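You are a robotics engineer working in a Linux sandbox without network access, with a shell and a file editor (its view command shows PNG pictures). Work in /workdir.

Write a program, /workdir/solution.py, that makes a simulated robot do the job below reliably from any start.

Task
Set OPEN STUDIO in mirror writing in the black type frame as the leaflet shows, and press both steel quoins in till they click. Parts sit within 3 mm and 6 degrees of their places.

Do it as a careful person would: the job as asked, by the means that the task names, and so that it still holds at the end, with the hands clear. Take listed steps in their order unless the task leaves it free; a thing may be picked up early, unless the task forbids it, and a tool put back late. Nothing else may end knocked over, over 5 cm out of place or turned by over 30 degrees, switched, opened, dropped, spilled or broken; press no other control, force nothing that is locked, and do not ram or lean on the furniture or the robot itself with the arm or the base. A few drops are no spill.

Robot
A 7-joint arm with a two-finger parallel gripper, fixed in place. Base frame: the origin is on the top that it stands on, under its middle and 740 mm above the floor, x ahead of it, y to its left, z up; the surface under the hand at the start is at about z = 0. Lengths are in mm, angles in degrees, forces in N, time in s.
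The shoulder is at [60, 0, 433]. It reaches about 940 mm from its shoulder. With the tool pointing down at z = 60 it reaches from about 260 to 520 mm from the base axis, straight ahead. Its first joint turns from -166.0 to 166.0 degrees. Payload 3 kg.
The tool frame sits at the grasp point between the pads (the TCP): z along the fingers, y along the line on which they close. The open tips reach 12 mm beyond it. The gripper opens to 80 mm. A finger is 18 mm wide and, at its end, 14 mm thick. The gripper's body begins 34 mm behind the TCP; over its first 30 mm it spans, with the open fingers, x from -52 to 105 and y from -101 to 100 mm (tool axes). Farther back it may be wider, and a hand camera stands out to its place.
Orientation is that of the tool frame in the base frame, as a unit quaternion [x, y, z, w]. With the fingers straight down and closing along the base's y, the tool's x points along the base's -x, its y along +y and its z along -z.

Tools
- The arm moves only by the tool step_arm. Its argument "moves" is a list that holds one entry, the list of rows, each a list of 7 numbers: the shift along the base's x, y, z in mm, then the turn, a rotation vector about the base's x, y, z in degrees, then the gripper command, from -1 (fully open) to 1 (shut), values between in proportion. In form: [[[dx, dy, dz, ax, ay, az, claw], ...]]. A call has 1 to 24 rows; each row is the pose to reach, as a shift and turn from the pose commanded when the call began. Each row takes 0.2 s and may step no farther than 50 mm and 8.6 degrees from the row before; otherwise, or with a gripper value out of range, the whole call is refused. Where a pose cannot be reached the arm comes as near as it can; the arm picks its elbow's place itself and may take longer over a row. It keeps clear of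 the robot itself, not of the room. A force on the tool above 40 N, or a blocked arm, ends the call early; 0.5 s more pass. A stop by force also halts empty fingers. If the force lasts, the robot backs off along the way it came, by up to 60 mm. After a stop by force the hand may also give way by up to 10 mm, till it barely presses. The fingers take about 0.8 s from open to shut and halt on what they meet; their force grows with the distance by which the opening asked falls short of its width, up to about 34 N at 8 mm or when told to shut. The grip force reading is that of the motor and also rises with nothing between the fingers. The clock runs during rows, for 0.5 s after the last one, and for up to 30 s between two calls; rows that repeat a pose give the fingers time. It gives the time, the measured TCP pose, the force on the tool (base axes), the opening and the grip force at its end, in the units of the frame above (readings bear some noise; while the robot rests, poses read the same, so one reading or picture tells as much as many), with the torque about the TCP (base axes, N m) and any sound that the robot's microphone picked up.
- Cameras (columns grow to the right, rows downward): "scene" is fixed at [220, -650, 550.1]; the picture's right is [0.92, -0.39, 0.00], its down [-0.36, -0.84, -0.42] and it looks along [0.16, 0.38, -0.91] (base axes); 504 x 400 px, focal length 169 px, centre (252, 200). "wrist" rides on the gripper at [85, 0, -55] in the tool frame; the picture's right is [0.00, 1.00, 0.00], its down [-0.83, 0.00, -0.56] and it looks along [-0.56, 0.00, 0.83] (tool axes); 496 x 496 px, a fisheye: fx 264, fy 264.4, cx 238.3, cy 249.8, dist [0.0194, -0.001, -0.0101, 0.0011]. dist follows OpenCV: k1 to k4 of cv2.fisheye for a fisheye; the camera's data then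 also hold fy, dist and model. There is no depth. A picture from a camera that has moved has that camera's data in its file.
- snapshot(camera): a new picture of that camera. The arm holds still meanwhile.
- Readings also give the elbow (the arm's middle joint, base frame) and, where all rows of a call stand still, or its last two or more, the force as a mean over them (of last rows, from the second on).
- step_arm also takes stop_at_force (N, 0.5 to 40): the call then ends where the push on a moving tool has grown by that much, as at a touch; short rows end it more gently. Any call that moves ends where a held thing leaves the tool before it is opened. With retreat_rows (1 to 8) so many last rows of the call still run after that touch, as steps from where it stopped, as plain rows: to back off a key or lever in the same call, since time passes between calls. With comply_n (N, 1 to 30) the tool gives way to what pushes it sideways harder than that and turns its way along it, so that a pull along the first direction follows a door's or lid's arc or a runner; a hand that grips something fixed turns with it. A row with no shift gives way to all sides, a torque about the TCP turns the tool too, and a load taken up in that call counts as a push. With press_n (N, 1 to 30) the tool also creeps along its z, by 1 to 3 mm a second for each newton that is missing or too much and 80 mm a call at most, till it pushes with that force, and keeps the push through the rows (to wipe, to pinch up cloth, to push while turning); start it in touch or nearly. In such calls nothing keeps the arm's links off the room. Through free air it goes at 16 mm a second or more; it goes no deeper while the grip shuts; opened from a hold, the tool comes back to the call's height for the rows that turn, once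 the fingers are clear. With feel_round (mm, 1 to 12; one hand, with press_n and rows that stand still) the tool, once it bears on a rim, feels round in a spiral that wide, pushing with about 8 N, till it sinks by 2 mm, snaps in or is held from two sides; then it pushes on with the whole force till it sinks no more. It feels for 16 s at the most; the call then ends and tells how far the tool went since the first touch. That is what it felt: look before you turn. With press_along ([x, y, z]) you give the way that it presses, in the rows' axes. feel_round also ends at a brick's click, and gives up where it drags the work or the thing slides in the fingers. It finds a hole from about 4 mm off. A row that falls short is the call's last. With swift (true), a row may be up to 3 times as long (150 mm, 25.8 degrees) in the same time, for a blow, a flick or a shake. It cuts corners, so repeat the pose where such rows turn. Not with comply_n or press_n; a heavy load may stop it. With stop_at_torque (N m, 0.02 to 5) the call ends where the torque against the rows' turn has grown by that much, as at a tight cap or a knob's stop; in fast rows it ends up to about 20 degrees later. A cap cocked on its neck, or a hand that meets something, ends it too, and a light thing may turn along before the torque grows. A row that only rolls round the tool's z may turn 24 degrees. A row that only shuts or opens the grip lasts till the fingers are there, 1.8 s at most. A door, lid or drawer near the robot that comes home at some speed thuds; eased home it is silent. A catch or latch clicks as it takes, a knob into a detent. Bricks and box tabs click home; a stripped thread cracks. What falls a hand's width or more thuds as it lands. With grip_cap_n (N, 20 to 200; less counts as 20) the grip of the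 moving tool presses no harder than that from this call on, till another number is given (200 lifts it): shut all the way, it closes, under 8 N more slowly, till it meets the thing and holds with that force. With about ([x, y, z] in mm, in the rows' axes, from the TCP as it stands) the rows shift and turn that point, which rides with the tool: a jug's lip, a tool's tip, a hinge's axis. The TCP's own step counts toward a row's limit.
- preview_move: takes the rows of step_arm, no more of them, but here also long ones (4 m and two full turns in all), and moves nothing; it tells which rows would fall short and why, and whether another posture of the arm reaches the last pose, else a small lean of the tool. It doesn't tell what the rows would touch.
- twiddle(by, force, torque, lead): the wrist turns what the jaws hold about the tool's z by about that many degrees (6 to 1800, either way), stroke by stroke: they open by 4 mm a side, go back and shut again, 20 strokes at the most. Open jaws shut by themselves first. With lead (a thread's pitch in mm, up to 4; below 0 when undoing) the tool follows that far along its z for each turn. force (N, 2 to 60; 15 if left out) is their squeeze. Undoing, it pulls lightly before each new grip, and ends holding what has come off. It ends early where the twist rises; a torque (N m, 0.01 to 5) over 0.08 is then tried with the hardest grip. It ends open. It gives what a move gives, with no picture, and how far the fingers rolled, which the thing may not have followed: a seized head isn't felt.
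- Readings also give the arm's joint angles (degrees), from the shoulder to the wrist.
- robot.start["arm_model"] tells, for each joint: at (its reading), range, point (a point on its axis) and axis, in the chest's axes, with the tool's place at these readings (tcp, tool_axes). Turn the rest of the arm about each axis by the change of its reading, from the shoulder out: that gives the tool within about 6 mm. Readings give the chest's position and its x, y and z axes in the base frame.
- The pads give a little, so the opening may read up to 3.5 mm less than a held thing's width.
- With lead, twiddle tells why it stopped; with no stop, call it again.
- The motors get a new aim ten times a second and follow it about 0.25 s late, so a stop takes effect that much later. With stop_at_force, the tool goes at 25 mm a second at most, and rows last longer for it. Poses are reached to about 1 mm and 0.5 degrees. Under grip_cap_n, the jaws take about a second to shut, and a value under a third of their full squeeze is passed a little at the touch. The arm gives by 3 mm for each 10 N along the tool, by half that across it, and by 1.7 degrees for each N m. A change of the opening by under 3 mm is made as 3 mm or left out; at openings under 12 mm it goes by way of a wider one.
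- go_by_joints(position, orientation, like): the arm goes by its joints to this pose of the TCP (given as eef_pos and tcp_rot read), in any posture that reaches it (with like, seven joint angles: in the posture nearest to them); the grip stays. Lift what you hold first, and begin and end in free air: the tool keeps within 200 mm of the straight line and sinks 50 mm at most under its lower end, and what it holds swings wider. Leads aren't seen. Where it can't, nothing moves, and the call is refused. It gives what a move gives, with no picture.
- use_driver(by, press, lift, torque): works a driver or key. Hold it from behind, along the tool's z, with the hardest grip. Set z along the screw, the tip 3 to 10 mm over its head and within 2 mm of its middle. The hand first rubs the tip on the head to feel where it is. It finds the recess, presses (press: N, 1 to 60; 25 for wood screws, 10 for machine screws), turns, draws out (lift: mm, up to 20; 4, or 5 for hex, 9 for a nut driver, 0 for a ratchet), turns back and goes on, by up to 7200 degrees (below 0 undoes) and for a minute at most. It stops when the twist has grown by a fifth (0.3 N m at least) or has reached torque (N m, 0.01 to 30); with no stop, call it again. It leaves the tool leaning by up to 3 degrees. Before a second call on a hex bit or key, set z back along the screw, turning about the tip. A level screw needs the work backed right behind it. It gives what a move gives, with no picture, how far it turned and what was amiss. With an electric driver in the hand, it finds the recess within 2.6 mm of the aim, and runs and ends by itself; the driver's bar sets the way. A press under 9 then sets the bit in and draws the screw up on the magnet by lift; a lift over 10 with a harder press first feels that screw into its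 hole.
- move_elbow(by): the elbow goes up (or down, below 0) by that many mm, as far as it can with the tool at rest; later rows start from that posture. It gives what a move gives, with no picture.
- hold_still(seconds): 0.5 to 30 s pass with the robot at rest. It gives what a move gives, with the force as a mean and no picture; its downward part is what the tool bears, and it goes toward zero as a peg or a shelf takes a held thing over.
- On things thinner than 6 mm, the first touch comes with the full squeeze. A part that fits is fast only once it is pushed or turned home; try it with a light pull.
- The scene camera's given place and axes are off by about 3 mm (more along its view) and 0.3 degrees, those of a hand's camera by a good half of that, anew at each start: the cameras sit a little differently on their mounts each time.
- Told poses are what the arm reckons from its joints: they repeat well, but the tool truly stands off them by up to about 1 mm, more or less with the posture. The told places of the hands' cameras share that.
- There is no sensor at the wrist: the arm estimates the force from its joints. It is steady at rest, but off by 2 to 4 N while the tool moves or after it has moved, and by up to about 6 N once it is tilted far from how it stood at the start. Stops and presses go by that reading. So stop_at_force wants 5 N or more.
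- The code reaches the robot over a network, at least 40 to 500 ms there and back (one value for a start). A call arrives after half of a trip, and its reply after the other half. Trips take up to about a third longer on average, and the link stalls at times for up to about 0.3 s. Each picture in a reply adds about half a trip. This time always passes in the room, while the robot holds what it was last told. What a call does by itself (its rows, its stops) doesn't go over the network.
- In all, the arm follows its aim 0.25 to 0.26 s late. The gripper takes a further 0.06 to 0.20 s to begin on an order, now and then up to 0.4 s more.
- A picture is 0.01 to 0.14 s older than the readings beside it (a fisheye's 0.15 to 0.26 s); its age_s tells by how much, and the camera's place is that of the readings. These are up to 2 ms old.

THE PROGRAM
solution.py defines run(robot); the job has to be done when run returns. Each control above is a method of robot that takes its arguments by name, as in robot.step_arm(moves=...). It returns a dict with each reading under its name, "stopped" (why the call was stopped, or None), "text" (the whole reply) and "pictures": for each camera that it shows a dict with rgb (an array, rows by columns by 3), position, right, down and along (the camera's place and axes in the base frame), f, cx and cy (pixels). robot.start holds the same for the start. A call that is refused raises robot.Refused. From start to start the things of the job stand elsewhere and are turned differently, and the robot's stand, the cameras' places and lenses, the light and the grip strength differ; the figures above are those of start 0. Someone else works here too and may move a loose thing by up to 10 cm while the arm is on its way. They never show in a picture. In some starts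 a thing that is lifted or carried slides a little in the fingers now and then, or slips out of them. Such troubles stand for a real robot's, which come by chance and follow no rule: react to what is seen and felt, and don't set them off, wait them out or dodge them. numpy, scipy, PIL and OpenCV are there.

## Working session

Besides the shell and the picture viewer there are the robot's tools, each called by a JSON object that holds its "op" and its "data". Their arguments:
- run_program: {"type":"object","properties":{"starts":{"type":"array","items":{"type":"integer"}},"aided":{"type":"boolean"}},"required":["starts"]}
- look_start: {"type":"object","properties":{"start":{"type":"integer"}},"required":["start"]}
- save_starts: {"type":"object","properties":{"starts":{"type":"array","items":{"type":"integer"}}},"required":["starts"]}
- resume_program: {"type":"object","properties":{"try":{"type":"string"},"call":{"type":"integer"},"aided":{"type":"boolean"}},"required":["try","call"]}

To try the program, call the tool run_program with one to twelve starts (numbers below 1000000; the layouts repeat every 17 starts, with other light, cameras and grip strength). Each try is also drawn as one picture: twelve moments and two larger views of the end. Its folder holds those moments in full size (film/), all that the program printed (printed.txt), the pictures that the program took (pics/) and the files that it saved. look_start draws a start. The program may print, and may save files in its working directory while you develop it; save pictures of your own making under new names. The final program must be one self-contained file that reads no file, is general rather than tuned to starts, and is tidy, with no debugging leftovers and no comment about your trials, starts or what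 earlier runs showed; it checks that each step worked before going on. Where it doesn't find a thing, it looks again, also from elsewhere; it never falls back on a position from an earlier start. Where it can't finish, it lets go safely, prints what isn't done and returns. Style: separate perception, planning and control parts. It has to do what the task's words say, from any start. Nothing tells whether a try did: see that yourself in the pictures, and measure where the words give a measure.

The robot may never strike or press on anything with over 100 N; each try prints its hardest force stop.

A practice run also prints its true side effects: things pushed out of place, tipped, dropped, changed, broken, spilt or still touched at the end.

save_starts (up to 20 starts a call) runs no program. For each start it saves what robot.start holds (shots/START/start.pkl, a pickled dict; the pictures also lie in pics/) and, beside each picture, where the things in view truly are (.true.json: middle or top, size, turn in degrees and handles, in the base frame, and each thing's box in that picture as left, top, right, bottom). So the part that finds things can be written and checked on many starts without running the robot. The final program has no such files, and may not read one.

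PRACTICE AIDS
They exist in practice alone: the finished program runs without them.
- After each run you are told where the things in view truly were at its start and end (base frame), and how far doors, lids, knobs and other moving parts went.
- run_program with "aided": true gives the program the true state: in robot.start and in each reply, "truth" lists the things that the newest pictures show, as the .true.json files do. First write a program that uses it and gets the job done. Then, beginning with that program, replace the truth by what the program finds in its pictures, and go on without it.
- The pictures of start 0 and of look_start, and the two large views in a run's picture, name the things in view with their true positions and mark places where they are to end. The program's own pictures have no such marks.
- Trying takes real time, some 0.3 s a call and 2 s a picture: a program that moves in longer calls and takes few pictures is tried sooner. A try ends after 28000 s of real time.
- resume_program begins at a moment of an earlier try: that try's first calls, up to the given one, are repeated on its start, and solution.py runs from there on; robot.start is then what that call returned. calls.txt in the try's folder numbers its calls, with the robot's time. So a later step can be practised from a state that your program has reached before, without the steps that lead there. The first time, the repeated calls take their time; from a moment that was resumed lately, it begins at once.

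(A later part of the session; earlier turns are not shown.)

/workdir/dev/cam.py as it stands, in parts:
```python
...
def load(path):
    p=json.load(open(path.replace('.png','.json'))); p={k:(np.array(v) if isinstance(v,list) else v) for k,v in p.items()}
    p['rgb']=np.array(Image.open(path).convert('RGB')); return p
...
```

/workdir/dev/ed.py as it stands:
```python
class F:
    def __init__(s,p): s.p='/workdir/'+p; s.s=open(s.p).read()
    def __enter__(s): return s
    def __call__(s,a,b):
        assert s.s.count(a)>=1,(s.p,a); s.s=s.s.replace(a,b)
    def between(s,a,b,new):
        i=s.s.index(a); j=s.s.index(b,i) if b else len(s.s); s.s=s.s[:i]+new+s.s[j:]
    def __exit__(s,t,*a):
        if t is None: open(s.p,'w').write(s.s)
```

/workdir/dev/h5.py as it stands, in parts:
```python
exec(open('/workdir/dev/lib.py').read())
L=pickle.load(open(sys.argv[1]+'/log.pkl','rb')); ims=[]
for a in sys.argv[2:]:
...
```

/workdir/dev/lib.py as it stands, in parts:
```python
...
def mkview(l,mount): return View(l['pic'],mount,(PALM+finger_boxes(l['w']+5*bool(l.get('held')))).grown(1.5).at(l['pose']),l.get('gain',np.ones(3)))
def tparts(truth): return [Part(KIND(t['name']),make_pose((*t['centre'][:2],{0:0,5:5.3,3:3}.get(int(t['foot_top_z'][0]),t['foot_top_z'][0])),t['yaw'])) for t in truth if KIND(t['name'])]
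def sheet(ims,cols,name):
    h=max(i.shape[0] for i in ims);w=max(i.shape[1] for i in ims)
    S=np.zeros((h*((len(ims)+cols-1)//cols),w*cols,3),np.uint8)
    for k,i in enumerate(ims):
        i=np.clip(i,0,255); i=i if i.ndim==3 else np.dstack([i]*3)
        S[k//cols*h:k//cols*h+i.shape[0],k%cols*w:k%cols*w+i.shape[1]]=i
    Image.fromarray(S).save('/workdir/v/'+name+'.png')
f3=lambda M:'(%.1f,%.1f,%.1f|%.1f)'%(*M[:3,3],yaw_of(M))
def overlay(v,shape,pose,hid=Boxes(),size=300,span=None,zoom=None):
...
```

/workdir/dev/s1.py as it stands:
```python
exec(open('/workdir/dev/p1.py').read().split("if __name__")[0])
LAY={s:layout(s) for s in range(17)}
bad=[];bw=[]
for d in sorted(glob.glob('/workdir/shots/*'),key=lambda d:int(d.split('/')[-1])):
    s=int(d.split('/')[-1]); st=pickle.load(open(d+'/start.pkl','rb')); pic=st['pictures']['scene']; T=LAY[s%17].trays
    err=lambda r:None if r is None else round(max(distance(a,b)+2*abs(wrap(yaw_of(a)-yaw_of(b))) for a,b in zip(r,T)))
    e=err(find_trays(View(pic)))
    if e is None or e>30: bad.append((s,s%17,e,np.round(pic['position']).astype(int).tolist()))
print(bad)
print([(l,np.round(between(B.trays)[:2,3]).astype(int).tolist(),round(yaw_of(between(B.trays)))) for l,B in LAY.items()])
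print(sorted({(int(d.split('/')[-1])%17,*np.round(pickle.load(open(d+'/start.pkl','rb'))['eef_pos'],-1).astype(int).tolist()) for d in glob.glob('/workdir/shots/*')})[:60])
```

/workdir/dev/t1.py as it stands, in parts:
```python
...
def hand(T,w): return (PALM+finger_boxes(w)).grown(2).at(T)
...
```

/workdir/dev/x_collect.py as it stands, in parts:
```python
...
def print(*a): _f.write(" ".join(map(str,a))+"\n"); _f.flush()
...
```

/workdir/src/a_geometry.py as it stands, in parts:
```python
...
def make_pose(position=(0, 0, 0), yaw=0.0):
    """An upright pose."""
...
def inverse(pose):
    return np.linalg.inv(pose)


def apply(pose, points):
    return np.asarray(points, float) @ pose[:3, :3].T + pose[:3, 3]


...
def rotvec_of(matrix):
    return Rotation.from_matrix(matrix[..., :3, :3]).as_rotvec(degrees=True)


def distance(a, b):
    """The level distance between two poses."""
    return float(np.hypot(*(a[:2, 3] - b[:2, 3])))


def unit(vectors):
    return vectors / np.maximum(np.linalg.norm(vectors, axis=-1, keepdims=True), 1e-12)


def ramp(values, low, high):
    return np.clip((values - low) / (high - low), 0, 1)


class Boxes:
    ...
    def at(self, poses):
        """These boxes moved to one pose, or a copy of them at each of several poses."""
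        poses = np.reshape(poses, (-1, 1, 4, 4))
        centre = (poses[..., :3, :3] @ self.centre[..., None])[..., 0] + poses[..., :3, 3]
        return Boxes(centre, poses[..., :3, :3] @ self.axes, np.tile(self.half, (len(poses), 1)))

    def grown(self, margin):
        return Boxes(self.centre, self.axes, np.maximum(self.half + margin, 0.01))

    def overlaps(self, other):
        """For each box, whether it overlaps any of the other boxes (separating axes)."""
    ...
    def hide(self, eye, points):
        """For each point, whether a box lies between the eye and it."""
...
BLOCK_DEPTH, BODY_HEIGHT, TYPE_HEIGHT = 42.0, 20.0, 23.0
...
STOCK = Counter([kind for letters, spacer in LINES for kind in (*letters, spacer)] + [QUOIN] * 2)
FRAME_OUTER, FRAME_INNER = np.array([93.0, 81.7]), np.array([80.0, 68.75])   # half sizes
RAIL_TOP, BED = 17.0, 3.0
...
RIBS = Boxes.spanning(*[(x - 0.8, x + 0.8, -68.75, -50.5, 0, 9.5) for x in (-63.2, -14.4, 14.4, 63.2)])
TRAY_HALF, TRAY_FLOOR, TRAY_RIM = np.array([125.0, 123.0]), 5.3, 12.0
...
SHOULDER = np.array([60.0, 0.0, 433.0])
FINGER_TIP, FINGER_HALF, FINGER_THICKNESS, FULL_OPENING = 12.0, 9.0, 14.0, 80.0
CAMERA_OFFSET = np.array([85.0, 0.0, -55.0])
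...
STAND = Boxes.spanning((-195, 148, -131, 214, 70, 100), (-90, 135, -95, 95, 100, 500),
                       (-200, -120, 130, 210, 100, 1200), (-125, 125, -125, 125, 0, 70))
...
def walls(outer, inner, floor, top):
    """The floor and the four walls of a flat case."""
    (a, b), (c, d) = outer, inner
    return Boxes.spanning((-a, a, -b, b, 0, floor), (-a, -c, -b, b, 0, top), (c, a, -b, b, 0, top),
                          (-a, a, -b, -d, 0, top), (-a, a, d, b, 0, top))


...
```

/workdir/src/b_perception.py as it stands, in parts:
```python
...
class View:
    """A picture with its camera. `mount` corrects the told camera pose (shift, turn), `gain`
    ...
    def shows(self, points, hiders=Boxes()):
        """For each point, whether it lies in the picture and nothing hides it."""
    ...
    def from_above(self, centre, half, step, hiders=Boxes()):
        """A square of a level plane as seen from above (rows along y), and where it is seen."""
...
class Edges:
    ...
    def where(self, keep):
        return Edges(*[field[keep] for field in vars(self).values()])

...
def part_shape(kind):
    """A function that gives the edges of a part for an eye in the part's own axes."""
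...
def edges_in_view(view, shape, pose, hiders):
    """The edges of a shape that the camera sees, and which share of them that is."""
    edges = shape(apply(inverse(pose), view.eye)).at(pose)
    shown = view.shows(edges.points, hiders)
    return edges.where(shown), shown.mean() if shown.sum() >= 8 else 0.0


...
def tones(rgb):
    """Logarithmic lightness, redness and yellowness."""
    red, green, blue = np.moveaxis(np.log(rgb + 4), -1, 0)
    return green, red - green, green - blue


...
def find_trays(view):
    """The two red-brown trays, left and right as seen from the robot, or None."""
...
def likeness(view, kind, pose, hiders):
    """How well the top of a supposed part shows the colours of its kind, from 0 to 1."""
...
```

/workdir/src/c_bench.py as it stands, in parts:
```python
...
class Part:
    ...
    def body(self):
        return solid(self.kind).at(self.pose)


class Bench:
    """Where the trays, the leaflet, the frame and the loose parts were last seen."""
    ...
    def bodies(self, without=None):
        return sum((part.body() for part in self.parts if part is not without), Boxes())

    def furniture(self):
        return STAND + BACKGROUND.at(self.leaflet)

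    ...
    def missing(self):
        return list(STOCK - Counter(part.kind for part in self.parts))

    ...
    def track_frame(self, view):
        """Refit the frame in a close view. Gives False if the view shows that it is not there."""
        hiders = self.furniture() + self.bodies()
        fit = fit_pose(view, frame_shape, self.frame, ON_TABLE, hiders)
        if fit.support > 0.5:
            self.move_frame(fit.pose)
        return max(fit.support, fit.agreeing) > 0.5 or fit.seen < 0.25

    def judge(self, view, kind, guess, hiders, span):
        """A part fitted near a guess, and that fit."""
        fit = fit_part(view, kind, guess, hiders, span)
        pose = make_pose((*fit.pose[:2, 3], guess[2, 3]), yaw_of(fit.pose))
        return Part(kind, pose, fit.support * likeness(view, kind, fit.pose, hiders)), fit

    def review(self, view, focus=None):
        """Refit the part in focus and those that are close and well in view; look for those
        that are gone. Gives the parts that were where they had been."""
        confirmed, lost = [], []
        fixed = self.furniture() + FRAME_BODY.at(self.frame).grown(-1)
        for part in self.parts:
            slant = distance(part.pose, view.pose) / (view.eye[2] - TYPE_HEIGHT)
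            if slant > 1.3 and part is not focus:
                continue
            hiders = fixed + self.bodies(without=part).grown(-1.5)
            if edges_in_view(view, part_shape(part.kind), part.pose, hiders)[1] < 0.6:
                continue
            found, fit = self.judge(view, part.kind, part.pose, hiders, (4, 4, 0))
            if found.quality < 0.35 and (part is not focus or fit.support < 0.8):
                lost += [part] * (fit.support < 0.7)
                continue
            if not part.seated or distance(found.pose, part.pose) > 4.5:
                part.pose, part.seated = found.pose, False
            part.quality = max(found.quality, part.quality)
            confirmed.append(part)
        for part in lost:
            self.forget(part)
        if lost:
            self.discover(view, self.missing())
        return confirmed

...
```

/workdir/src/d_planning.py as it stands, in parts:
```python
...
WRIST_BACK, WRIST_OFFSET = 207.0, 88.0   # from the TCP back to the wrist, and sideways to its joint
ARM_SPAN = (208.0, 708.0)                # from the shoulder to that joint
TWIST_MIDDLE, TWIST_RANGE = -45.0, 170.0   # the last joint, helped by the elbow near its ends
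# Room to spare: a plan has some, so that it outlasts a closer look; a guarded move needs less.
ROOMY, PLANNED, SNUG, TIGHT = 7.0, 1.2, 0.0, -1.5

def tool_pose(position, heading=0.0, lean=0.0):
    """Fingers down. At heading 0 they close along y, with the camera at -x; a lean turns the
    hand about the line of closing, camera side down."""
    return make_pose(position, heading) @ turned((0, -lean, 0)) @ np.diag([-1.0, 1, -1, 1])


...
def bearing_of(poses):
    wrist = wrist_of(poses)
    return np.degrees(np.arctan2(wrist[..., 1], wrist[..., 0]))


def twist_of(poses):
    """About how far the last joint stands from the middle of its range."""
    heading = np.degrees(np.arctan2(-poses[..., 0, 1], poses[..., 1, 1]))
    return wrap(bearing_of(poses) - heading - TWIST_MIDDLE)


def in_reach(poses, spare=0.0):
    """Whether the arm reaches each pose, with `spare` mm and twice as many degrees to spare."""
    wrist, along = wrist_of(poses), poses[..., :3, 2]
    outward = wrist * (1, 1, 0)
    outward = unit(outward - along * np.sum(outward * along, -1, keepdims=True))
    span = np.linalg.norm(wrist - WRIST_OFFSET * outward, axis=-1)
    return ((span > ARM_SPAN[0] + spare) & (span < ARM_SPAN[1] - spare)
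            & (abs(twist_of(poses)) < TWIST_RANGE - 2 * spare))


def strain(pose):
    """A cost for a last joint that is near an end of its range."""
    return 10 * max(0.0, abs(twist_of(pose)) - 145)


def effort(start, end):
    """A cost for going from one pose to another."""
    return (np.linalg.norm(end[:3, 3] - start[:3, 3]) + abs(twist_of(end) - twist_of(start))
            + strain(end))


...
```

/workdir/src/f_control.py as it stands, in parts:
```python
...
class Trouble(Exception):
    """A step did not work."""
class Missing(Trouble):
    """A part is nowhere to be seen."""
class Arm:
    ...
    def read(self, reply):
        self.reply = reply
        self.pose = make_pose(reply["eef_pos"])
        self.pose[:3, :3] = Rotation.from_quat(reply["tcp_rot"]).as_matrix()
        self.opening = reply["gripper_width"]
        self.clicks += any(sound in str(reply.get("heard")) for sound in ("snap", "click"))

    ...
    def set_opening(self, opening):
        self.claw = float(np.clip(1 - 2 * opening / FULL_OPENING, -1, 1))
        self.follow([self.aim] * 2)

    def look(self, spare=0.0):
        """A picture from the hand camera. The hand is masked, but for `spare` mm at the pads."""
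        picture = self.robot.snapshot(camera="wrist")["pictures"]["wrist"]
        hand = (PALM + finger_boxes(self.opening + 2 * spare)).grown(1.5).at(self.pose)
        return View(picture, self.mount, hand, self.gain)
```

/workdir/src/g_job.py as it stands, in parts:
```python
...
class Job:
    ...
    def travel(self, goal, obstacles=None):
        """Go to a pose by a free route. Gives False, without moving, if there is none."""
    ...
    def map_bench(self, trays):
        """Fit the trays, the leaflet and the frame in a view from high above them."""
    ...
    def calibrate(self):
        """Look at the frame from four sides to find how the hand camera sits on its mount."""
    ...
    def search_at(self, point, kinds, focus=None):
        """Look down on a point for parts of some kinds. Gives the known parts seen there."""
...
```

```bash
cd /workdir && cat > /tmp/e.py <<'EOF'
exec(open('/workdir/dev/ed.py').read())
with F('src/b_perception.py') as f:
    f.between('def find_trays(view):','    half = TRAY_HALF.mean()','''def find_trays(views):
    """The two red-brown trays, left and right as seen from the robot, or None."""
    maps, weights = [], []
    for view in views:
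        rgb, seen, points = view.from_above((*SHOULDER[:2], TRAY_RIM), 1050, 6, STAND)
        _, red, yellow = tones(cv2.GaussianBlur(rgb, (0, 0), 1))
        maps.append(np.where(seen, ramp(red, 0.14, 0.27) * (yellow < 0.6), 0.3))
        weights.append(1e-9 + seen * (100 / np.linalg.norm(points - view.eye, axis=2)) ** 4)
    wood = np.average(maps, 0, weights)
''')
with F('src/c_bench.py') as f:
    f('''    """Where the trays, the leaflet, the frame and the loose parts were last seen."""
''','''    """Where the trays, the leaflet, the frame and the loose parts were last seen. `looks` counts
    for each of some `spots` how often it was in view; the fewer, the more it is worth a look."""
''')
    f('''        self.parts, self.last_seen = [], {}
''','''        self.parts, self.last_seen = [], {}
        grid = product(range(-480, 481, 40), range(-280, 121, 40), [TYPE_HEIGHT])
        spots = apply(between(trays), list(grid))
        self.spots = spots[~STAND.grown(10).hide(np.array([0, 0, 3000]), spots)]
        off_tray = [abs(apply(inverse(tray), self.spots)[:, :2]).max(1) for tray in trays]
        self.looks = np.min(off_tray, 0) / 300
''')
    f('''        self.parts.remove(part)
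        self.last_seen[part.kind] = part.pose
''','''        """Drop a part that is not where it was; unless that is old news, search from there on."""
        self.parts.remove(part)
        if part.kind not in self.last_seen or distance(self.last_seen[part.kind], part.pose) > 20:
            away = np.hypot(*(self.spots - part.pose[:3, 3])[:, :2].T)
            self.looks = np.where(away < 150, away / 150 - 1, self.looks)
        self.last_seen[part.kind] = part.pose

    def next_spot(self):
        """The spot that is most worth a look."""
        index = np.argmin(self.looks)
        self.looks[index] += 1
        return self.spots[index]
''')
    f('''        finds, hiders = [], self.furniture()
''','''        finds, hiders = [], self.furniture()
        self.looks += np.all([view.shows(self.spots + (x, y, 0), hiders)
                              for x, y in product((-30, 30), repeat=2)], 0) & (
            np.hypot(*(self.spots - view.eye)[:, :2].T) < view.eye[2])
''')
    f('''            if part.kind in self.missing() and not core.overlaps(self.bodies()).any():
''','''            others = self.bodies() + FRAME_WALLS.at(self.frame)
            if part.kind in self.missing() and not core.overlaps(others).any():
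''')
with F('src/a_geometry.py') as f:
    f('''FRAME_BODY = walls(FRAME_OUTER, FRAME_INNER, BED, RAIL_TOP) + RIBS
''','''FRAME_WALLS = walls(FRAME_OUTER, FRAME_INNER, BED, RAIL_TOP)
FRAME_BODY = FRAME_WALLS + RIBS
''')
with F('src/d_planning.py') as f:
    f('''    def cost(pose):
        middle = apply(pose, CAMERA_OFFSET - (0.3 * height, 0, 0))
        return 3 * np.hypot(*(middle - point)[:2]) + effort(current, pose) / 2
''','''    around = np.array([(point[0] + x, point[1] + y, 10) for x, y in product((-25, 25), repeat=2)])

    def cost(pose):
        middle = apply(pose, CAMERA_OFFSET - (0.3 * height, 0, 0))
        hidden = STAND.hide(apply(pose, CAMERA_OFFSET), around).sum()
        return 3 * np.hypot(*(middle - point)[:2]) + 250 * hidden + effort(current, pose) / 2
''')
    f('''             for x, y, heading in product(*[(0, -60, 60, -130, 130)] * 2, range(0, 360, 30))]

''','''             for x, y, heading in product(*[(0, -60, 60, -130, 130)] * 2, range(0, 360, 30))]
''')
    f('''def viewpoints(''','''def lookouts(current):
    """High tool poses round the robot from which the hand camera looks outward, the nearest first."""
    bearings = sorted(range(-100, 101, 40), key=lambda bearing: abs(bearing - 0.7 * bearing_of(current)))
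    return [tool_pose(apply(make_pose(SHOULDER, bearing), (440, 0, -30)), bearing)
            for bearing in bearings]


def viewpoints(''')
with F('src/f_control.py') as f:
    f('''        turns = rotvec_of(poses[:, :3, :3] @ self.aim[:3, :3].T)
''','''        turns = rotvec_of(poses[:, :3, :3] @ self.aim[:3, :3].T)
        for before, turn in zip(turns, turns[1:]):   # keep the sense of a turn beyond a half
            if np.linalg.norm(turn - before) > 180:
                turn -= 360 * unit(turn)
''')
with F('src/g_job.py') as f:
    f.between('        self.bench = self.map_bench(self.spot_trays())','    def map_bench(','''        self.bench = next(filter(None, map(self.map_bench, filter(None, self.spot_trays()))), None)
        if not self.bench:
            raise Trouble("the trays, the frame or the leaflet were not found")
        self.calibrate()
        for tray, y in product(self.bench.trays, (40, -110)):
            self.search_at(apply(tray, (0, y, 0)), STOCK)
        for _ in range(8):
            if self.bench.missing():
                self.search_at(self.bench.next_spot(), self.bench.missing())

    def spot_trays(self):
        """Tries at finding the trays: with the scene camera, then by looking round with the hand."""
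        yield find_trays([View(self.robot.start["pictures"]["scene"])])
        views = []
        for pose in lookouts(self.arm.pose):
            if self.travel(pose, STAND.grown(4)):
                views.append(self.arm.look())
                yield find_trays(views)

''')
    f('''        """Fit the trays, the leaflet and the frame in a view from high above them."""''','''        """The trays, the leaflet and the frame as fitted in a view from high above them, or None."""''')
    f('''        raise Trouble("the frame or the leaflet was not found")
''','''        return None
''')
    f.between('        bench, middle = self.bench, between(self.bench.trays)','        raise Missing(','''        bench = self.bench
        self.arm.set_opening(FULL_OPENING)
        for _ in range(40):
            self.search_at(bench.next_spot(), bench.missing())
            if kind not in bench.missing():
                return
''')
with F('dev/sum.py') as f: f("B=Bench([],None,","B=Bench([np.eye(4),make_pose((500,0,0))],None,")
with F('dev/s1.py') as f: f("find_trays(View(pic))","find_trays([View(pic)])")
EOF
python3 /tmp/e.py && python3 dev/build.py && OMP_NUM_THREADS=1 python3 dev/s1.py | head -1; sed -n '/^67 /,/^92 /p' runs/018_start81/dev.txt | cut -c1-190
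```

```text
1829 lines
[(72, 4, None, [400, 650, 550]), (102, 0, None, [220, 650, 550]), (140, 4, None, [220, 500, 550]), (158, 5, None, [220, 650, 550]), (161, 8, None, [400, 650, 710])]
67  124s push_home F68.2,12.7,30.9 f 0.8,-2.7,-0.3 w 0.0   
68  126s push_home F67.9,11.7,30.6 f 1.6,-0.1,-0.3 w 0.0   
69  128s rise F68.5,11.5,75.5 f 0.7,0.5,-0.1 w 0.0   
70  snap 11 inspect_frame/verify
   review leF(68.2,47.8,3.0|-0.2)
== place 1 O (41.5,47.8,3.0|0.0)
71  131s approach F68.6,11.5,75.3 f 0.5,0.6,-0.2 w 47.5   
73  135s travel 198.9,314.1,69.8 f 0.5,1.8,0.6 w 47.5   [68, 30, -10, 156, -38, -8, -82]
74  snap 12 approach/_approach
   review O(-0.1,0.4,0.0|-0.6)
   grip O lean 0 drag 0 skew 0 axis 1 h 20
75  138s take 198.5,315.0,54.1 f 0.3,1.1,0.5 w 47.5   
76  140s take 198.5,315.3,40.5 f 0.1,1.8,0.0 w 47.5 STOP stopped in row 6: GUARD  
77  142s take 198.9,314.5,69.8 f 0.3,1.5,-1.1 w 47.5   
TROUBLE the fingers met something beside the O part
78  143s approach 198.9,314.5,69.7 f 0.3,1.5,-1.1 w 47.5   
80  149s travel 199.1,315.6,65.7 f 0.7,2.4,0.9 w 47.5   [66, 30, 1, 158, 3, -8, -25]
81  snap 13 approach/_approach
   review O(0.0,-0.0,0.0|0.3)
   grip O lean 0 drag 0 skew 0 axis 0 h 16
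82  151s take 198.5,315.1,49.6 f 0.7,2.0,1.0 w 47.5   
83  154s take 198.7,315.3,21.0 f 0.8,1.8,-0.4 w 47.5   
84  156s take 198.6,315.3,21.1 f 0.9,1.8,-0.5 w 31.7   
85  158s take 198.7,315.0,59.0 f -0.9,1.0,-3.3 w 0.0 STOP stopped in row 8: the held thing left the tool; the commanded pose is now the measured one  
   FORGET O (198.7,314.8,43.2|-1.6)
86  160s rise 198.9,314.7,103.4 f -1.7,2.0,-0.9 w 0.0   
TROUBLE the O part slipped out
87  162s approach 199.0,314.8,103.2 f -1.6,2.2,-0.9 w 55.4   
89  167s travel 720.8,134.9,60.0 f 0.6,1.1,-0.6 w 55.4   [4, 56, 8, 91, -12, 34, -85]
90  168s move_elbow 720.2,135.3,60.3 f 0.7,1.2,-0.4 w 55.4   [4, 56, 8, 91, -12, 34, -85]
91  snap 14 approach/_approach
   review O(0.3,-0.6,0.0|0.6)
   grip O lean 0 drag 0 skew 0 axis 1 h 16
92  171s take 720.6,136.1,44.9 f -0.2,0.9,-0.3 w 55.4   
```

```bash
cd /workdir && sed -n '/^303 /,/^326 /p;/^424 /,/^440 /p' runs/018_start79/dev.txt | cut -c1-170
```

```text
303  snap 40 approach/_approach
   review S(0.1,0.0,0.0|0.0)
   grip S lean 15 drag 0 skew 0 axis 1 h 22
304  572s take 80.2,324.9,55.9 f -0.1,0.8,0.0 w 56.5   
305  574s take 80.7,325.0,27.2 f -0.1,-0.3,0.3 w 56.5   
306  577s take 80.8,324.9,27.3 f 0.1,-0.3,0.4 w 41.2   
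307  579s take 80.3,325.5,65.2 f 0.4,0.3,-0.2 w 41.2   
309  585s travel F65.9,-8.4,65.3 f 0.3,0.3,0.5 w 41.2   [44, 37, 1, 160, 2, -33, -181]
310  587s travel F60.7,-24.6,63.0 f 1.7,-1.3,-0.3 w 41.2   [38, 38, -2, 160, -14, -32, -191]
311  snap 41 inspect_frame/hover_over
   held S (0.2,-0.5,-0.1|0.0,0.1,-0.0) 0.75
312  590s land F60.7,-24.4,54.3 f 1.4,0.2,-0.6 w 41.2   
313  592s lower F61.7,-25.7,38.7 f 0.8,-0.6,0.3 w 41.2  EXTRA {'out of reach, approached as far as the arm can': 'row 7 (row 7: joint 6, 7 at its end (1 is at the shoulde
314  594s rise F62.3,-25.3,53.4 f -0.5,0.8,-1.0 w 41.2   
TROUBLE the S part met something in the frame
316  596s travel F60.6,-26.7,63.1 f 1.2,-0.1,-0.5 w 41.2   [27, 38, 10, 160, -1, -31, -204]
317  597s move_elbow F60.7,-26.8,63.0 f 1.1,-0.1,-0.3 w 41.2   [27, 38, 10, 160, -1, -31, -204]
318  snap 42 inspect_frame/hover_over
   held S (0.2,0.1,-0.1|0.0,0.1,-0.0) 0.75
319  600s land F60.9,-26.5,54.5 f 0.5,0.8,0.0 w 41.2   
320  603s lower F62.0,-27.5,32.9 f 0.2,1.2,-0.8 w 41.2  EXTRA {'out of reach, approached as far as the arm can': 'row 9 (row 9: joint 6, 7 at its end (1 is at the shoulde
321  604s rise F62.0,-27.8,54.3 f 1.3,-0.2,-1.8 w 41.2   
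323  608s travel 166.0,363.5,65.9 f 0.3,-0.5,-0.7 w 41.2   [69, 37, 5, 157, 5, -30, -187]
324  612s lower 166.7,363.3,31.8 f 0.2,-0.8,-0.2 w 41.2  EXTRA {'out of reach, approached as far as the arm can': 'row 13 (row 13: joint 6 at its end (1 is at the shoulde
325  613s let_go 166.8,363.3,31.9 f 0.4,-0.7,-0.1 w 48.2   
326  616s rise 166.2,362.9,76.7 f 0.7,0.0,-1.7 w 48.2   
424  813s travel F-20.2,-25.0,61.2 f -0.1,-0.1,-1.4 w 41.2   [68, 42, -39, 159, -62, -28, -144]
425  815s move_elbow F-20.2,-25.1,61.1 f -0.2,1.3,-0.5 w 41.2   [52, 34, -22, 164, -36, -20, -171]
426  snap 57 inspect_frame/hover_over
   held D (0.2,0.5,0.0|0.1,0.3,0.0) 0.74
427  817s land F-20.1,-24.4,51.9 f -0.6,-0.8,0.4 w 41.2   
428  821s lower F-19.9,-25.1,24.4 f -0.0,-0.9,-0.0 w 41.2   
429  823s land F-16.2,-24.5,24.0 f -2.8,-1.7,0.1 w 41.2   
430  825s lower F-16.2,-25.5,23.4 f -0.8,-0.7,-0.6 w 41.2 STOP stopped in row 2: GUARD  
431  826s let_go F-16.2,-25.4,23.4 f 0.1,-0.9,-0.5 w 48.3   
432  828s rise F-16.6,-25.3,68.1 f 1.0,0.3,-0.8 w 48.3   
433  snap 58 inspect_frame/verify
   FORGET D (288.0,171.4,3.0|59.3)
   discover missing ['D']
   review UF(14.0,-5.9,3.0|-0.0)
434  832s find F-16.6,-25.1,68.0 f 1.0,0.3,-0.9 w 80.0   
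436  838s travel F35.9,5.3,159.5 f -0.1,-0.2,-3.2 w 80.0   [64, 6, -15, 168, 14, 6, -54]
437  839s travel F35.9,5.3,159.5 f 0.2,0.3,-2.9 w 80.0   [64, 6, -15, 168, 14, 6, -54]
438  snap 59 visit/search_at
   review naF(-0.0,21.0,3.0|0.0) TF(40.5,-5.8,3.0|-0.0) OF(41.5,47.8,3.0|-0.0) UF(14.0,-5.9,3.0|-0.0) SF(66.2,-5.8,3.0|0.0)
   discover missing []
439  843s push_home F35.9,5.3,159.4 f 0.2,0.1,-3.0 w 0.0   
441  845s travel F-15.6,-62.5,59.5 f 0.4,-0.9,-1.1 w 0.0   [22, 33, 16, 162, 32, -16, -57]
442  848s push_home F-15.4,-62.3,31.0 f 1.5,0.2,-1.4 w 0.0   
443  851s push_home F-15.9,-43.3,30.4 f 1.3,-0.4,-2.1 w 0.0   
444  853s push_home F-15.7,-40.1,30.5 f 0.6,-0.5,-1.1 w 0.0   
445  854s push_home F-15.0,-42.1,30.4 f 0.2,0.4,-0.8 w 0.0   
446  856s rise F-15.6,-42.3,75.5 f 0.2,-1.4,-0.8 w 0.0   
447  snap 60 inspect_frame/verify
   review DF(-15.5,-6.1,2.8|-0.2)
== place 11 I (-38.0,-5.9,3.0|0.0)
448  860s approach F-15.5,-42.6,75.4 f 0.2,-1.4,-0.7 w 56.3   
450  865s travel 46.7,336.1,75.4 f 1.2,-0.2,-0.5 w 56.3   [92, 28, 5, 160, 18, -7, -83]
451  868s travel -34.2,339.9,70.9 f 0.5,0.5,-0.4 w 56.3   [106, 29, 0, 157, 2, -7, -100]
452  snap 61 approach/_approach
   review I(0.9,0.1,0.0|0.1)
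   grip I lean 0 drag 0 skew 0 axis 1 h 20
453  870s take -34.2,340.5,54.4 f 0.4,-0.5,0.6 w 56.3   
454  874s take -34.1,340.4,25.0 f 0.6,0.2,0.2 w 56.3   
455  876s take -34.2,340.5,25.1 f 0.7,0.3,0.2 w 41.2   
456  878s take -34.2,340.6,63.2 f -0.1,-0.7,-2.1 w 41.2   
458  884s travel F77.6,98.0,63.8 f 0.9,1.2,-0.3 w 41.2   [63, 31, 6, 154, 33, -6, -46]
459  888s travel F-45.6,-24.6,61.0 f 0.3,-0.5,-1.5 w 41.2   [22, 34, 16, 169, 23, -24, -45]
460  889s move_elbow F-45.4,-24.6,61.1 f 0.3,-0.7,-1.4 w 41.2   [22, 34, 16, 169, 23, -24, -45]
461  snap 62 inspect_frame/hover_over
   held I (1.1,0.2,-0.1|-0.0,0.0,-0.0) 0.75
462  891s land F-46.9,-25.1,51.8 f 0.3,0.6,-1.2 w 41.2   
463  894s lower F-46.1,-25.3,23.8 f 1.6,0.1,-0.1 w 41.2   
464  897s land F-42.5,-25.0,23.7 f 0.8,0.2,-0.8 w 41.2   
465  898s lower F-42.6,-24.9,23.2 f 1.1,0.4,0.3 w 41.2   
466  900s let_go F-42.5,-25.0,22.8 f 1.3,0.3,0.2 w 48.3   
467  902s rise F-42.9,-25.1,67.5 f 0.9,0.4,-0.2 w 48.3   
468  snap 63 inspect_frame/verify
   review DF(-15.8,-5.9,3.0|-0.0) IF(-37.9,-25.1,2.8|-0.3)
469  905s push_home F-42.9,-24.9,67.3 f 0.9,0.5,-0.4 w 0.0   
471  907s travel F-38.4,-62.3,59.9 f -0.1,0.1,-0.5 w 0.0   [19, 33, 14, 166, 23, -19, -50]
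472  910s push_home F-38.0,-61.8,30.4 f 0.1,-0.2,-1.6 w 0.0   
473  912s push_home F-37.8,-42.8,30.4 f 0.4,-0.5,-1.1 w 0.0   
474  914s push_home F-38.4,-41.1,30.2 f 0.5,-0.4,-0.5 w 0.0   
475  916s push_home F-37.9,-42.6,30.3 f 0.3,-0.3,-0.3 w 0.0   
476  918s rise F-38.6,-42.3,75.5 f 0.4,-0.2,-0.9 w 0.0   
477  snap 64 inspect_frame/verify
   review DF(-15.8,-5.8,3.0|-0.0) IF(-38.0,-7.0,2.8|-0.1)
== place 12 O (-61.0,-5.9,3.0|0.0)
478  921s approach F-38.7,-42.7,75.4 f 0.2,-0.2,-0.8 w 56.3   
480  925s travel 459.0,-108.2,70.5 f 0.2,1.3,-1.8 w 56.3   [-15, 31, 0, 147, -1, 1, -83]
481  snap 65 approach/_approach
   review O(0.4,-0.1,0.0|0.5)
   grip O lean 0 drag 0 skew 0 axis 1 h 20
482  927s take 459.7,-107.4,54.3 f -0.2,0.9,-0.5 w 56.3   
483  930s take 459.5,-107.0,24.9 f 1.4,0.1,0.6 w 56.3   
484  932s take 459.5,-107.0,25.0 f 1.3,0.2,0.6 w 41.2   
485  935s take 459.5,-107.0,63.3 f -0.8,0.2,-0.9 w 41.2   
487  940s travel F-65.1,-24.9,60.7 f 0.8,0.7,0.0 w 41.2   [17, 36, 19, 171, 25, -27, -49]
488  941s move_elbow F-65.0,-24.7,60.7 f 1.3,1.5,-0.2 w 41.2   [26, 34, 9, 172, 12, -26, -37]
489  snap 66 inspect_frame/hover_over
   held O (0.4,-0.0,0.1|-0.0,-0.1,0.0) 0.84
490  944s land F-65.0,-24.6,51.3 f 0.6,1.0,-0.7 w 41.2   
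491  946s lower F-64.8,-24.8,38.5 f 0.6,-0.2,-0.5 w 41.2   
492  948s land F-60.6,-24.7,38.3 f -0.7,-0.3,-0.1 w 41.2   
493  950s land F-61.6,-25.1,38.0 f 0.4,-0.1,-0.6 w 41.2   
494  953s lower F-62.5,-25.3,23.0 f 1.4,-0.2,0.0 w 41.2 STOP stopped in row 7: GUARD  
495  955s let_go F-62.5,-25.3,22.6 f 0.5,-0.8,0.2 w 48.3   
496  957s rise F-63.0,-24.6,67.6 f 0.6,-0.8,-1.4 w 48.3   
497  snap 67 inspect_frame/verify
   review OF(-62.8,-25.2,2.8|-0.1) IF(-38.0,-5.9,3.0|-0.0)
498  960s push_home F-62.9,-24.5,67.6 f 0.6,-0.8,-1.4 w 0.0   
500  962s travel F-62.3,-62.5,59.2 f 1.5,1.6,0.6 w 0.0   [22, 33, 5, 169, 8, -22, -40]
501  964s push_home F-62.9,-62.1,30.8 f 1.3,0.5,1.3 w 0.0   
502  967s push_home F-62.7,-43.6,30.6 f -0.2,-0.7,-1.2 w 0.0   
503  970s push_home F-62.9,-40.5,30.3 f -0.2,-0.6,-1.1 w 0.0   
504  971s push_home F-63.0,-42.7,30.4 f 0.8,0.7,-2.2 w 0.0   
505  973s rise F-63.0,-42.6,75.1 f 1.0,-0.2,-1.6 w 0.0   
506  snap 68 inspect_frame/verify
   review OF(-62.6,-6.0,2.8|-0.1) IF(-38.0,-5.8,3.0|-0.0)
== place 13 wide spacer (0.0,-34.7,3.0|0.0)
507  976s approach F-62.9,-42.6,75.0 f 0.9,-0.2,-1.4 w 30.0   
509  981s travel 459.9,29.1,73.7 f 0.1,1.1,-1.3 w 30.0   [17, 31, -4, 147, 40, 3, 18]
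510  982s move_elbow 459.9,29.0,73.7 f -0.1,1.2,-1.3 w 30.0   [17, 31, -4, 147, 40, 3, 18]
511  snap 69 approach/_approach
   review wi(-0.0,0.1,0.0|0.0)
   grip wide spacer lean 0 drag 0 skew 0 axis 1 h 23
512  984s take 459.7,28.2,56.8 f 1.6,1.7,-1.8 w 30.0   
513  987s take 460.7,28.7,28.3 f 0.9,0.3,-1.0 w 30.0   
514  989s take 460.5,28.7,28.3 f 0.6,0.4,-1.6 w 14.8   
515  992s take 460.5,29.1,66.9 f 0.2,0.1,-2.4 w 14.8   
517  996s travel F0.2,-37.5,64.0 f -0.1,0.1,-0.5 w 14.8   [34, 30, 4, 164, 9, -14, -30]
518  snap 70 inspect_frame/hover_over
   held wide spacer (1.1,-0.1,-0.1|0.1,-0.1,-0.4) 0.79
519  999s land F-1.1,-37.0,54.6 f 0.4,0.7,-0.4 w 14.8   
520  1001s lower F-1.0,-37.3,38.5 f -0.1,-0.5,-0.5 w 14.8   
521  1003s let_go F-0.9,-37.4,38.5 f 0.2,-0.2,-0.8 w 21.8   
522  1005s rise F-0.3,-37.3,83.4 f 1.6,-0.4,-1.3 w 21.8   
523  snap 71 inspect_frame/verify
   review wiF(0.8,-39.1,2.9|1.0) UF(14.0,-5.9,3.0|-0.0) DF(-15.8,-5.9,3.0|-0.0)
524  1008s push_home F-0.6,-37.2,83.3 f 1.6,-0.6,-1.4 w 0.0   
526  1012s travel F0.9,-57.5,51.4 f 1.7,-0.0,0.1 w 0.0   [20, 36, 21, 157, 48, -16, 21]
527  1015s push_home F0.9,-57.4,23.1 f -0.0,0.8,-0.8 w 0.0   
528  1018s push_home F0.9,-51.8,23.3 f -0.0,-0.7,-0.8 w 0.0   
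529  1020s push_home F0.4,-53.0,23.4 f 0.5,0.3,-1.0 w 0.0   
530  1022s rise F0.5,-53.1,68.1 f 0.9,0.5,-2.0 w 0.0   
531  snap 72 inspect_frame/verify
   review 
533  1026s travel F31.1,-87.0,159.8 f 0.9,0.3,-1.6 w 0.0   [58, 9, -22, 163, 20, 9, 16]
534  1027s move_elbow F31.1,-87.0,159.7 f 0.9,0.5,-1.6 w 0.0   [58, 9, -22, 163, 21, 9, 16]
535  snap 73 visit/search_at
   review 
   discover missing []
== place 14 quoin (38.8,-55.7,3.0|0.0)
536  1031s approach F31.1,-87.0,159.7 f 0.7,0.3,-1.8 w 59.8   
538  1034s travel 459.3,106.0,70.3 f -0.4,0.1,-1.2 w 59.8   [19, 32, -1, 147, 15, 1, -42]
539  snap 74 approach/_approach
   review qu(0.3,-0.4,0.0|-0.2)
   grip quoin lean 0 drag 0 skew 0 axis 0 h 20
540  1036s take 459.5,106.2,54.8 f -0.1,0.2,-0.5 w 59.8   
541  1039s take 459.3,106.8,25.6 f 0.1,0.9,-1.2 w 59.8   
542  1042s take 459.2,106.8,25.6 f 0.0,0.8,-1.2 w 45.5   
543  1044s take 459.2,107.2,63.1 f 0.3,1.4,-2.5 w 45.5   
545  1049s travel F38.5,-56.7,60.9 f 1.0,0.0,-2.7 w 45.5   [36, 32, -7, 156, -29, -8, -91]
546  snap 75 inspect_frame/hover_over
   held quoin (0.3,1.1,-0.6|1.9,0.1,0.1) 0.95
547  1051s land F38.8,-57.3,53.2 f 1.4,0.2,-2.0 w 45.5   
548  1055s lower F38.9,-56.4,25.5 f -0.1,1.9,-0.9 w 45.5 STOP stopped in row 11: GUARD  
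549  1056s let_go F38.9,-56.4,25.4 f 0.2,1.5,-0.6 w 51.5   
550  1058s rise F38.6,-56.5,70.5 f 0.1,-0.0,-1.5 w 51.5   
551  snap 76 inspect_frame/verify
   review wiF(0.0,-34.7,3.0|0.0) quF(39.1,-56.4,2.9|0.0)
552  1061s press_in F38.5,-56.4,70.3 f 0.3,-0.4,-1.5 w 0.0   
554  1063s travel F39.3,-55.8,61.1 f 0.6,0.5,-0.2 w 0.0   [38, 32, -8, 156, -29, -8, -90]
555  1066s press_in F39.0,-56.3,36.7 f 0.6,-0.0,0.2 w 0.0   
556  1067s press_in F39.4,-56.2,34.4 f 2.2,0.8,-0.6 w 0.0 STOP stopped in row 4: GUARD  
557  1069s press_in F38.5,-56.5,36.6 f 2.0,0.1,-0.9 w 0.0   
558  1071s press_in F38.9,-56.8,33.3 f -1.4,0.1,4.6 w 0.0 STOP stopped in row 6: the force on the tool passed its limit at 40 N (the readings are from after the stop); th
559  1072s press_in F38.8,-56.8,36.3 f 0.0,-0.4,-1.3 w 0.0   
560  1074s rise F39.0,-56.7,81.8 f 0.9,1.2,-0.6 w 0.0   
561  snap 77 inspect_frame/verify
   review wiF(0.0,-34.7,3.0|0.0) quF(38.9,-57.1,2.9|0.2)
== place 15 quoin (-38.8,-55.7,3.0|0.0)
562  1077s approach F37.9,-56.4,81.7 f -0.2,1.2,-1.3 w 59.1   
564  1082s travel 522.7,42.4,70.4 f -1.8,1.1,-0.9 w 59.1   [7, 34, -1, 138, 6, 8, -44]
565  snap 78 approach/_approach
   review qu(0.8,-0.1,0.0|0.1)
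   grip quoin lean 0 drag 0 skew 0 axis 0 h 20
566  1084s take 523.0,42.4,54.4 f -0.5,1.2,0.2 w 59.1   
567  1087s take 523.1,42.9,25.7 f -0.8,0.1,-0.7 w 59.1   
568  1089s take 523.1,42.9,25.9 f -0.1,0.5,-0.7 w 45.5   
569  1092s take 522.7,43.1,63.4 f 1.0,0.6,-2.6 w 45.5   
571  1097s travel F-38.5,-56.4,61.7 f 1.1,0.2,-2.4 w 45.5   [40, 33, -16, 166, -26, -20, -98]
572  snap 79 inspect_frame/hover_over
   held quoin (0.7,-0.3,-0.0|0.1,0.0,0.0) 0.84
573  1099s land F-40.2,-55.7,52.5 f 0.7,0.8,-2.3 w 45.5   
574  1102s lower F-39.4,-56.2,24.7 f -0.8,-0.6,6.6 w 45.5 STOP stopped in row 11: GUARD  
575  1104s let_go F-39.4,-56.2,24.7 f 0.3,-0.4,-0.0 w 51.5   
576  1106s rise F-39.4,-55.6,70.0 f -0.1,1.9,-1.6 w 51.5   
577  snap 80 inspect_frame/verify
   review wiF(-0.0,-34.7,3.0|0.0) quF(-39.1,-56.1,3.0|0.0)
578  1109s press_in F-39.3,-55.7,69.9 f -0.2,1.9,-1.7 w 0.0   
580  1111s travel F-39.1,-56.2,62.0 f -0.4,2.0,0.1 w 0.0   [40, 33, -16, 166, -26, -20, -98]
581  1113s press_in F-38.8,-55.8,37.1 f 0.0,0.4,0.4 w 0.0   
582  1116s press_in F-39.0,-56.5,33.4 f 0.4,0.0,0.3 w 0.0 STOP stopped in row 9: GUARD EXTRA {'heard': 'snap'} 
583  1118s press_in F-38.3,-55.3,36.4 f 0.1,0.5,-1.0 w 0.0   
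584  1120s rise F-38.7,-55.2,81.9 f 1.5,1.2,-1.6 w 0.0   
585  snap 81 inspect_frame/verify
   review wiF(-0.0,-34.7,3.0|0.0) quF(-39.3,-57.1,3.0|0.1)
586  1123s set_forme F-38.9,-55.4,81.7 f 1.4,1.0,-1.5 w 79.6   
588  1126s travel F52.5,31.3,159.7 f 0.9,1.1,-0.5 w 79.6   [50, 7, 1, 166, 0, 8, -39]
589  snap 82 visit/search_at
   review leF(68.8,47.8,3.0|-0.0) TF(40.5,-5.9,3.0|-0.0) PF(12.4,47.7,3.0|-0.0) OF(41.5,47.7,3.0|-0.0) SF(66.2,-5.9,3.0|0.0)
   discover missing []
590  1129s rise F52.6,31.2,159.8 f 0.6,1.2,-0.5 w 79.6   
END wi(-0.0,-34.7,3.0|0.0) na(-0.0,20.9,3.0|0.0) le(68.8,47.8,3.0|-0.0) qu(-38.8,-55.6,3.0|-0.0) le(-67.9,47.8,3.0|0.0) T(40.5,-5.9,3.0|-0.0) P(12.4,47.7,3.0|-0.0) qu(38.
```

```bash
cd /workdir && cat dev/h5.py | cut -c1-250; cat > dev/h6.py <<'EOF'
# h6.py RUN snap:kind ... : why a known part was (not) confirmed
exec(open('/workdir/dev/lib.py').read())
L=pickle.load(open(sys.argv[1]+'/log.pkl','rb')); ims=[]
for a in sys.argv[2:]:
    i,k=a.split(':'); l=L[int(i)]; v=mkview(l,l['mount']); b=l['bench']; B=Bench(b['trays'],b['leaflet'],b['frame']); B.parts=[Part(*p) for p in b['parts']]
    if 'inspect_frame' in l['tag']: B.track_frame(v)
    p=min((p for p in B.parts if p.kind.startswith(k)),key=lambda p:distance(p.pose,l['pose']))
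    hid=B.furniture()+FRAME_BODY.at(B.frame).grown(-1)+B.bodies(without=p).grown(-1.5)
    f,fit=B.judge(v,p.kind,p.pose,hid,(4,4,0))
    t=min((q for q in tparts(l['truth'] or []) if q.kind==p.kind),key=lambda q:distance(q.pose,p.pose),default=None)
    print(a,'in view %.2f'%edges_in_view(v,part_shape(p.kind),p.pose,hid)[1],'q %.2f sup %.2f agr %.2f like %.2f'%(f.quality,fit.support,fit.agreeing,likeness(v,p.kind,fit.pose,hid)),'moved',f3(inverse(p.pose)@fit.pose),t and 'truth '+f3(inverse(p.pose)@t.pose))
    ims+=[l['pic']['rgb'][:400,48:448],overlay(v,part_shape(p.kind),fit.pose,hid,400)]
sheet(ims,4,'a')
EOF
python3 dev/h6.py runs/018_start79 58:D 72:wi
```

```text
exec(open('/workdir/dev/lib.py').read())
L=pickle.load(open(sys.argv[1]+'/log.pkl','rb')); ims=[]
for a in sys.argv[2:]:
    l=L[int(a)]; kind,hold,c=l['held']; v=mkview(l,l['mount']); g=l['pose']@inverse(hold)
    f=fit_held(v,kind,g,c)
    ims+=[overlay(v,part_shape(kind),g,size=600),overlay(v,part_shape(kind),f.pose,size=600)]
sheet([L[int(sys.argv[2])]['pic']['rgb']]+ims,3,'h5')
58:D in view 0.88 q 0.34 sup 0.68 agr 0.66 like 0.49 moved (-0.1,-0.1,0.0|0.6) truth (-0.3,-0.2,-0.0|0.7)
72:wi in view 0.45 q 0.91 sup 0.91 agr 0.91 like 1.00 moved (-0.3,0.4,0.3|-1.0) truth (-1.2,0.3,0.0|-0.5)
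```

View /workdir/v/a.png

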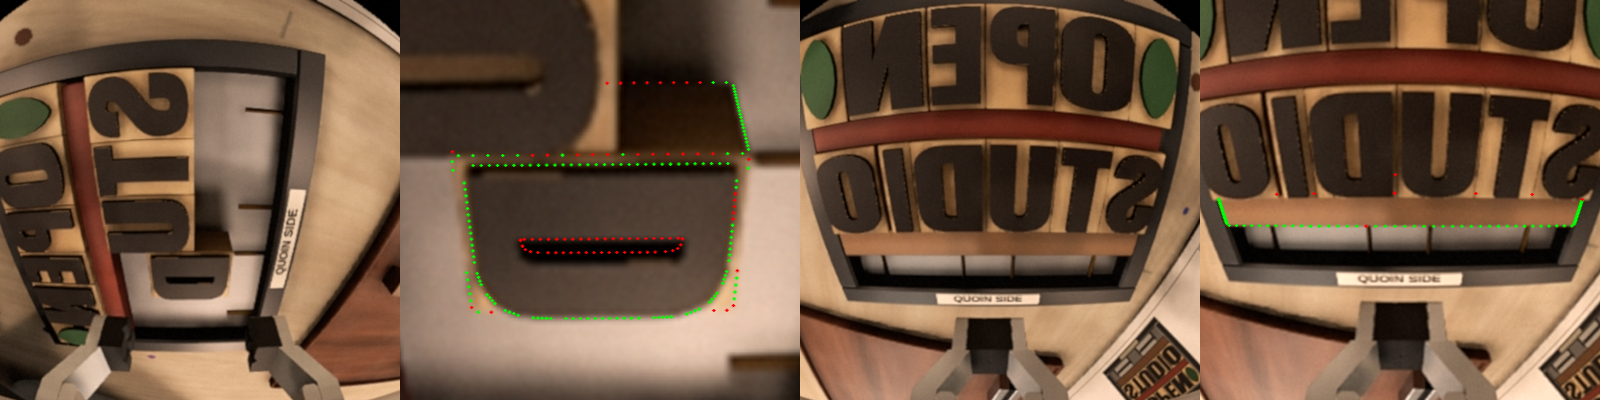

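```bash
cd /workdir && cat > /tmp/e.py <<'EOF'
exec(open('/workdir/dev/ed.py').read())
with F('src/c_bench.py') as f:
    f('''            if edges_in_view(view, part_shape(part.kind), part.pose, hiders)[1] < 0.6:
                continue''','''            seen = edges_in_view(view, part_shape(part.kind), part.pose, hiders)[1]
            if seen < (0.4 if part is focus else 0.6):
                continue''')
    f('''fit.support < 0.8):
''','''fit.support < 0.65):
''')
    f('''lost += [part] * (fit.support < 0.7)''','''lost += [part] * (fit.support < 0.65 and seen > 0.6)''')
with F('src/d_planning.py') as f:
    f('''ARM_SPAN = (208.0, 708.0)                # from the shoulder to that joint
''','''ARM_SPAN = (208.0, 708.0)                # from the shoulder to that joint
UPPER_ARM, FOREARM, FOREARM_CRANK = 326.6, 392.8, 12.1
LEAST_BEND = -31.0                       # between the forearm and the tool
''')
    f.between('    outward = wrist * (1, 1, 0)','def strain(','''    level = unit(wrist * (1, 1, 0))
    ahead = np.sum(level * along, -1)
    joint = wrist - WRIST_OFFSET * unit(level - along * ahead[..., None])
    span = np.linalg.norm(joint, axis=-1)
    cosine = (span ** 2 + FOREARM ** 2 - UPPER_ARM ** 2) / (2 * span * FOREARM)
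    bend = np.degrees(np.arcsin(joint[..., 2] / span) - np.arccos(np.clip(cosine, -1, 1))
                      - np.arctan2(along[..., 2], ahead)) - FOREARM_CRANK
    return ((span > ARM_SPAN[0] + spare) & (span < ARM_SPAN[1] - spare)
            & (bend > LEAST_BEND + spare / 2) & (abs(twist_of(poses)) < TWIST_RANGE - 2 * spare))


''')
EOF
python3 /tmp/e.py && cat > /tmp/t.py <<'EOF'
exec(open('/workdir/dev/lib.py').read())
import re
src=open('/workdir/src/d_planning.py').read(); body=src[src.index('def in_reach'):src.index('    return ((span')]
exec(body.replace('def in_reach','def bend_of')+'    return bend,span')
R=[]
for r in ('018_start79','018_start81','017_start55','017_start64','015_start39'):
    L=pickle.load(open(f'runs/{r}/log.pkl','rb')); J=None
    for l in open(f'runs/{r}/dev.txt'):
        m=re.search(r'\[(-?\d+(?:, -?\d+){6})\]\s*$',l); s=re.match(r'\d+  snap (\d+)',l)
        if s and J: P=L[int(s.group(1))]['pose']; b,sp=bend_of(P); R.append((b,J[5],J[4],J[3],sp,twist_of(P)-45,J[6],np.degrees(np.arccos(-P[2,2]))))
        if l[0].isdigit(): J=eval(m.group(1)) if m else None
R=np.array(R); print(len(R)); e=R[:,0]-R[:,1]; print(np.percentile(e,[0,5,50,95,100]))
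print(R[np.argsort(R[:,1])[:8]]); print(R[np.argsort(-abs(R[:,5]-R[:,6]))[:8]])
EOF
python3 /tmp/t.py
```

```text
302
[-77.62  -2.09  -0.24   0.58   2.19]
[[ -31.6   -32.    -14.    160.    292.04 -200.76 -191.     14.98]
 [ -31.45  -31.     -1.    160.    292.68 -201.15 -204.     15.04]
 [ -25.65  -26.     12.    172.    224.6   -26.64  -37.      0.  ]
 [ -25.07  -25.     -6.    174.    213.15  -42.29  -37.      0.  ]
 [ -24.57  -25.     12.    173.    215.54  -93.79 -104.      0.11]
 [ -22.56  -24.     23.    169.    236.41  -24.83  -45.      0.11]
 [ -20.07  -21.    -19.    168.    245.5  -191.89 -176.      0.26]
 [ -19.    -20.    -26.    166.    251.83 -119.92  -98.      0.26]]
[[ -49.62   28.   -137.    159.    229.86 -115.9    13.     29.71]
 [ -23.78   34.    113.    140.    346.23  116.72   24.     30.02]
 [ -11.8     4.    -98.    148.    282.55 -186.24 -106.      0.16]
 [ -10.81  -12.     71.    153.    281.48  -58.95 -120.      0.16]
 [ -11.1   -12.    -60.    153.    297.66 -198.7  -147.      0.11]
 [  -9.46   -9.    -56.    155.    288.59 -151.56 -105.      0.34]
 [  -8.26   -8.     47.    153.    308.34   -9.08  -48.      0.26]
 [ -16.81  -19.    -44.    161.    267.25  -18.75   20.      0.11]]/tmp/t.py:10: RuntimeWarning: invalid value encountered in arccos
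  if s and J: P=L[int(s.group(1))]['pose']; b,sp=bend_of(P); R.append((b,J[5],J[4],J[3],sp,twist_of(P)-45,J[6],np.degrees(np.arccos(-P[2,2]))))
```

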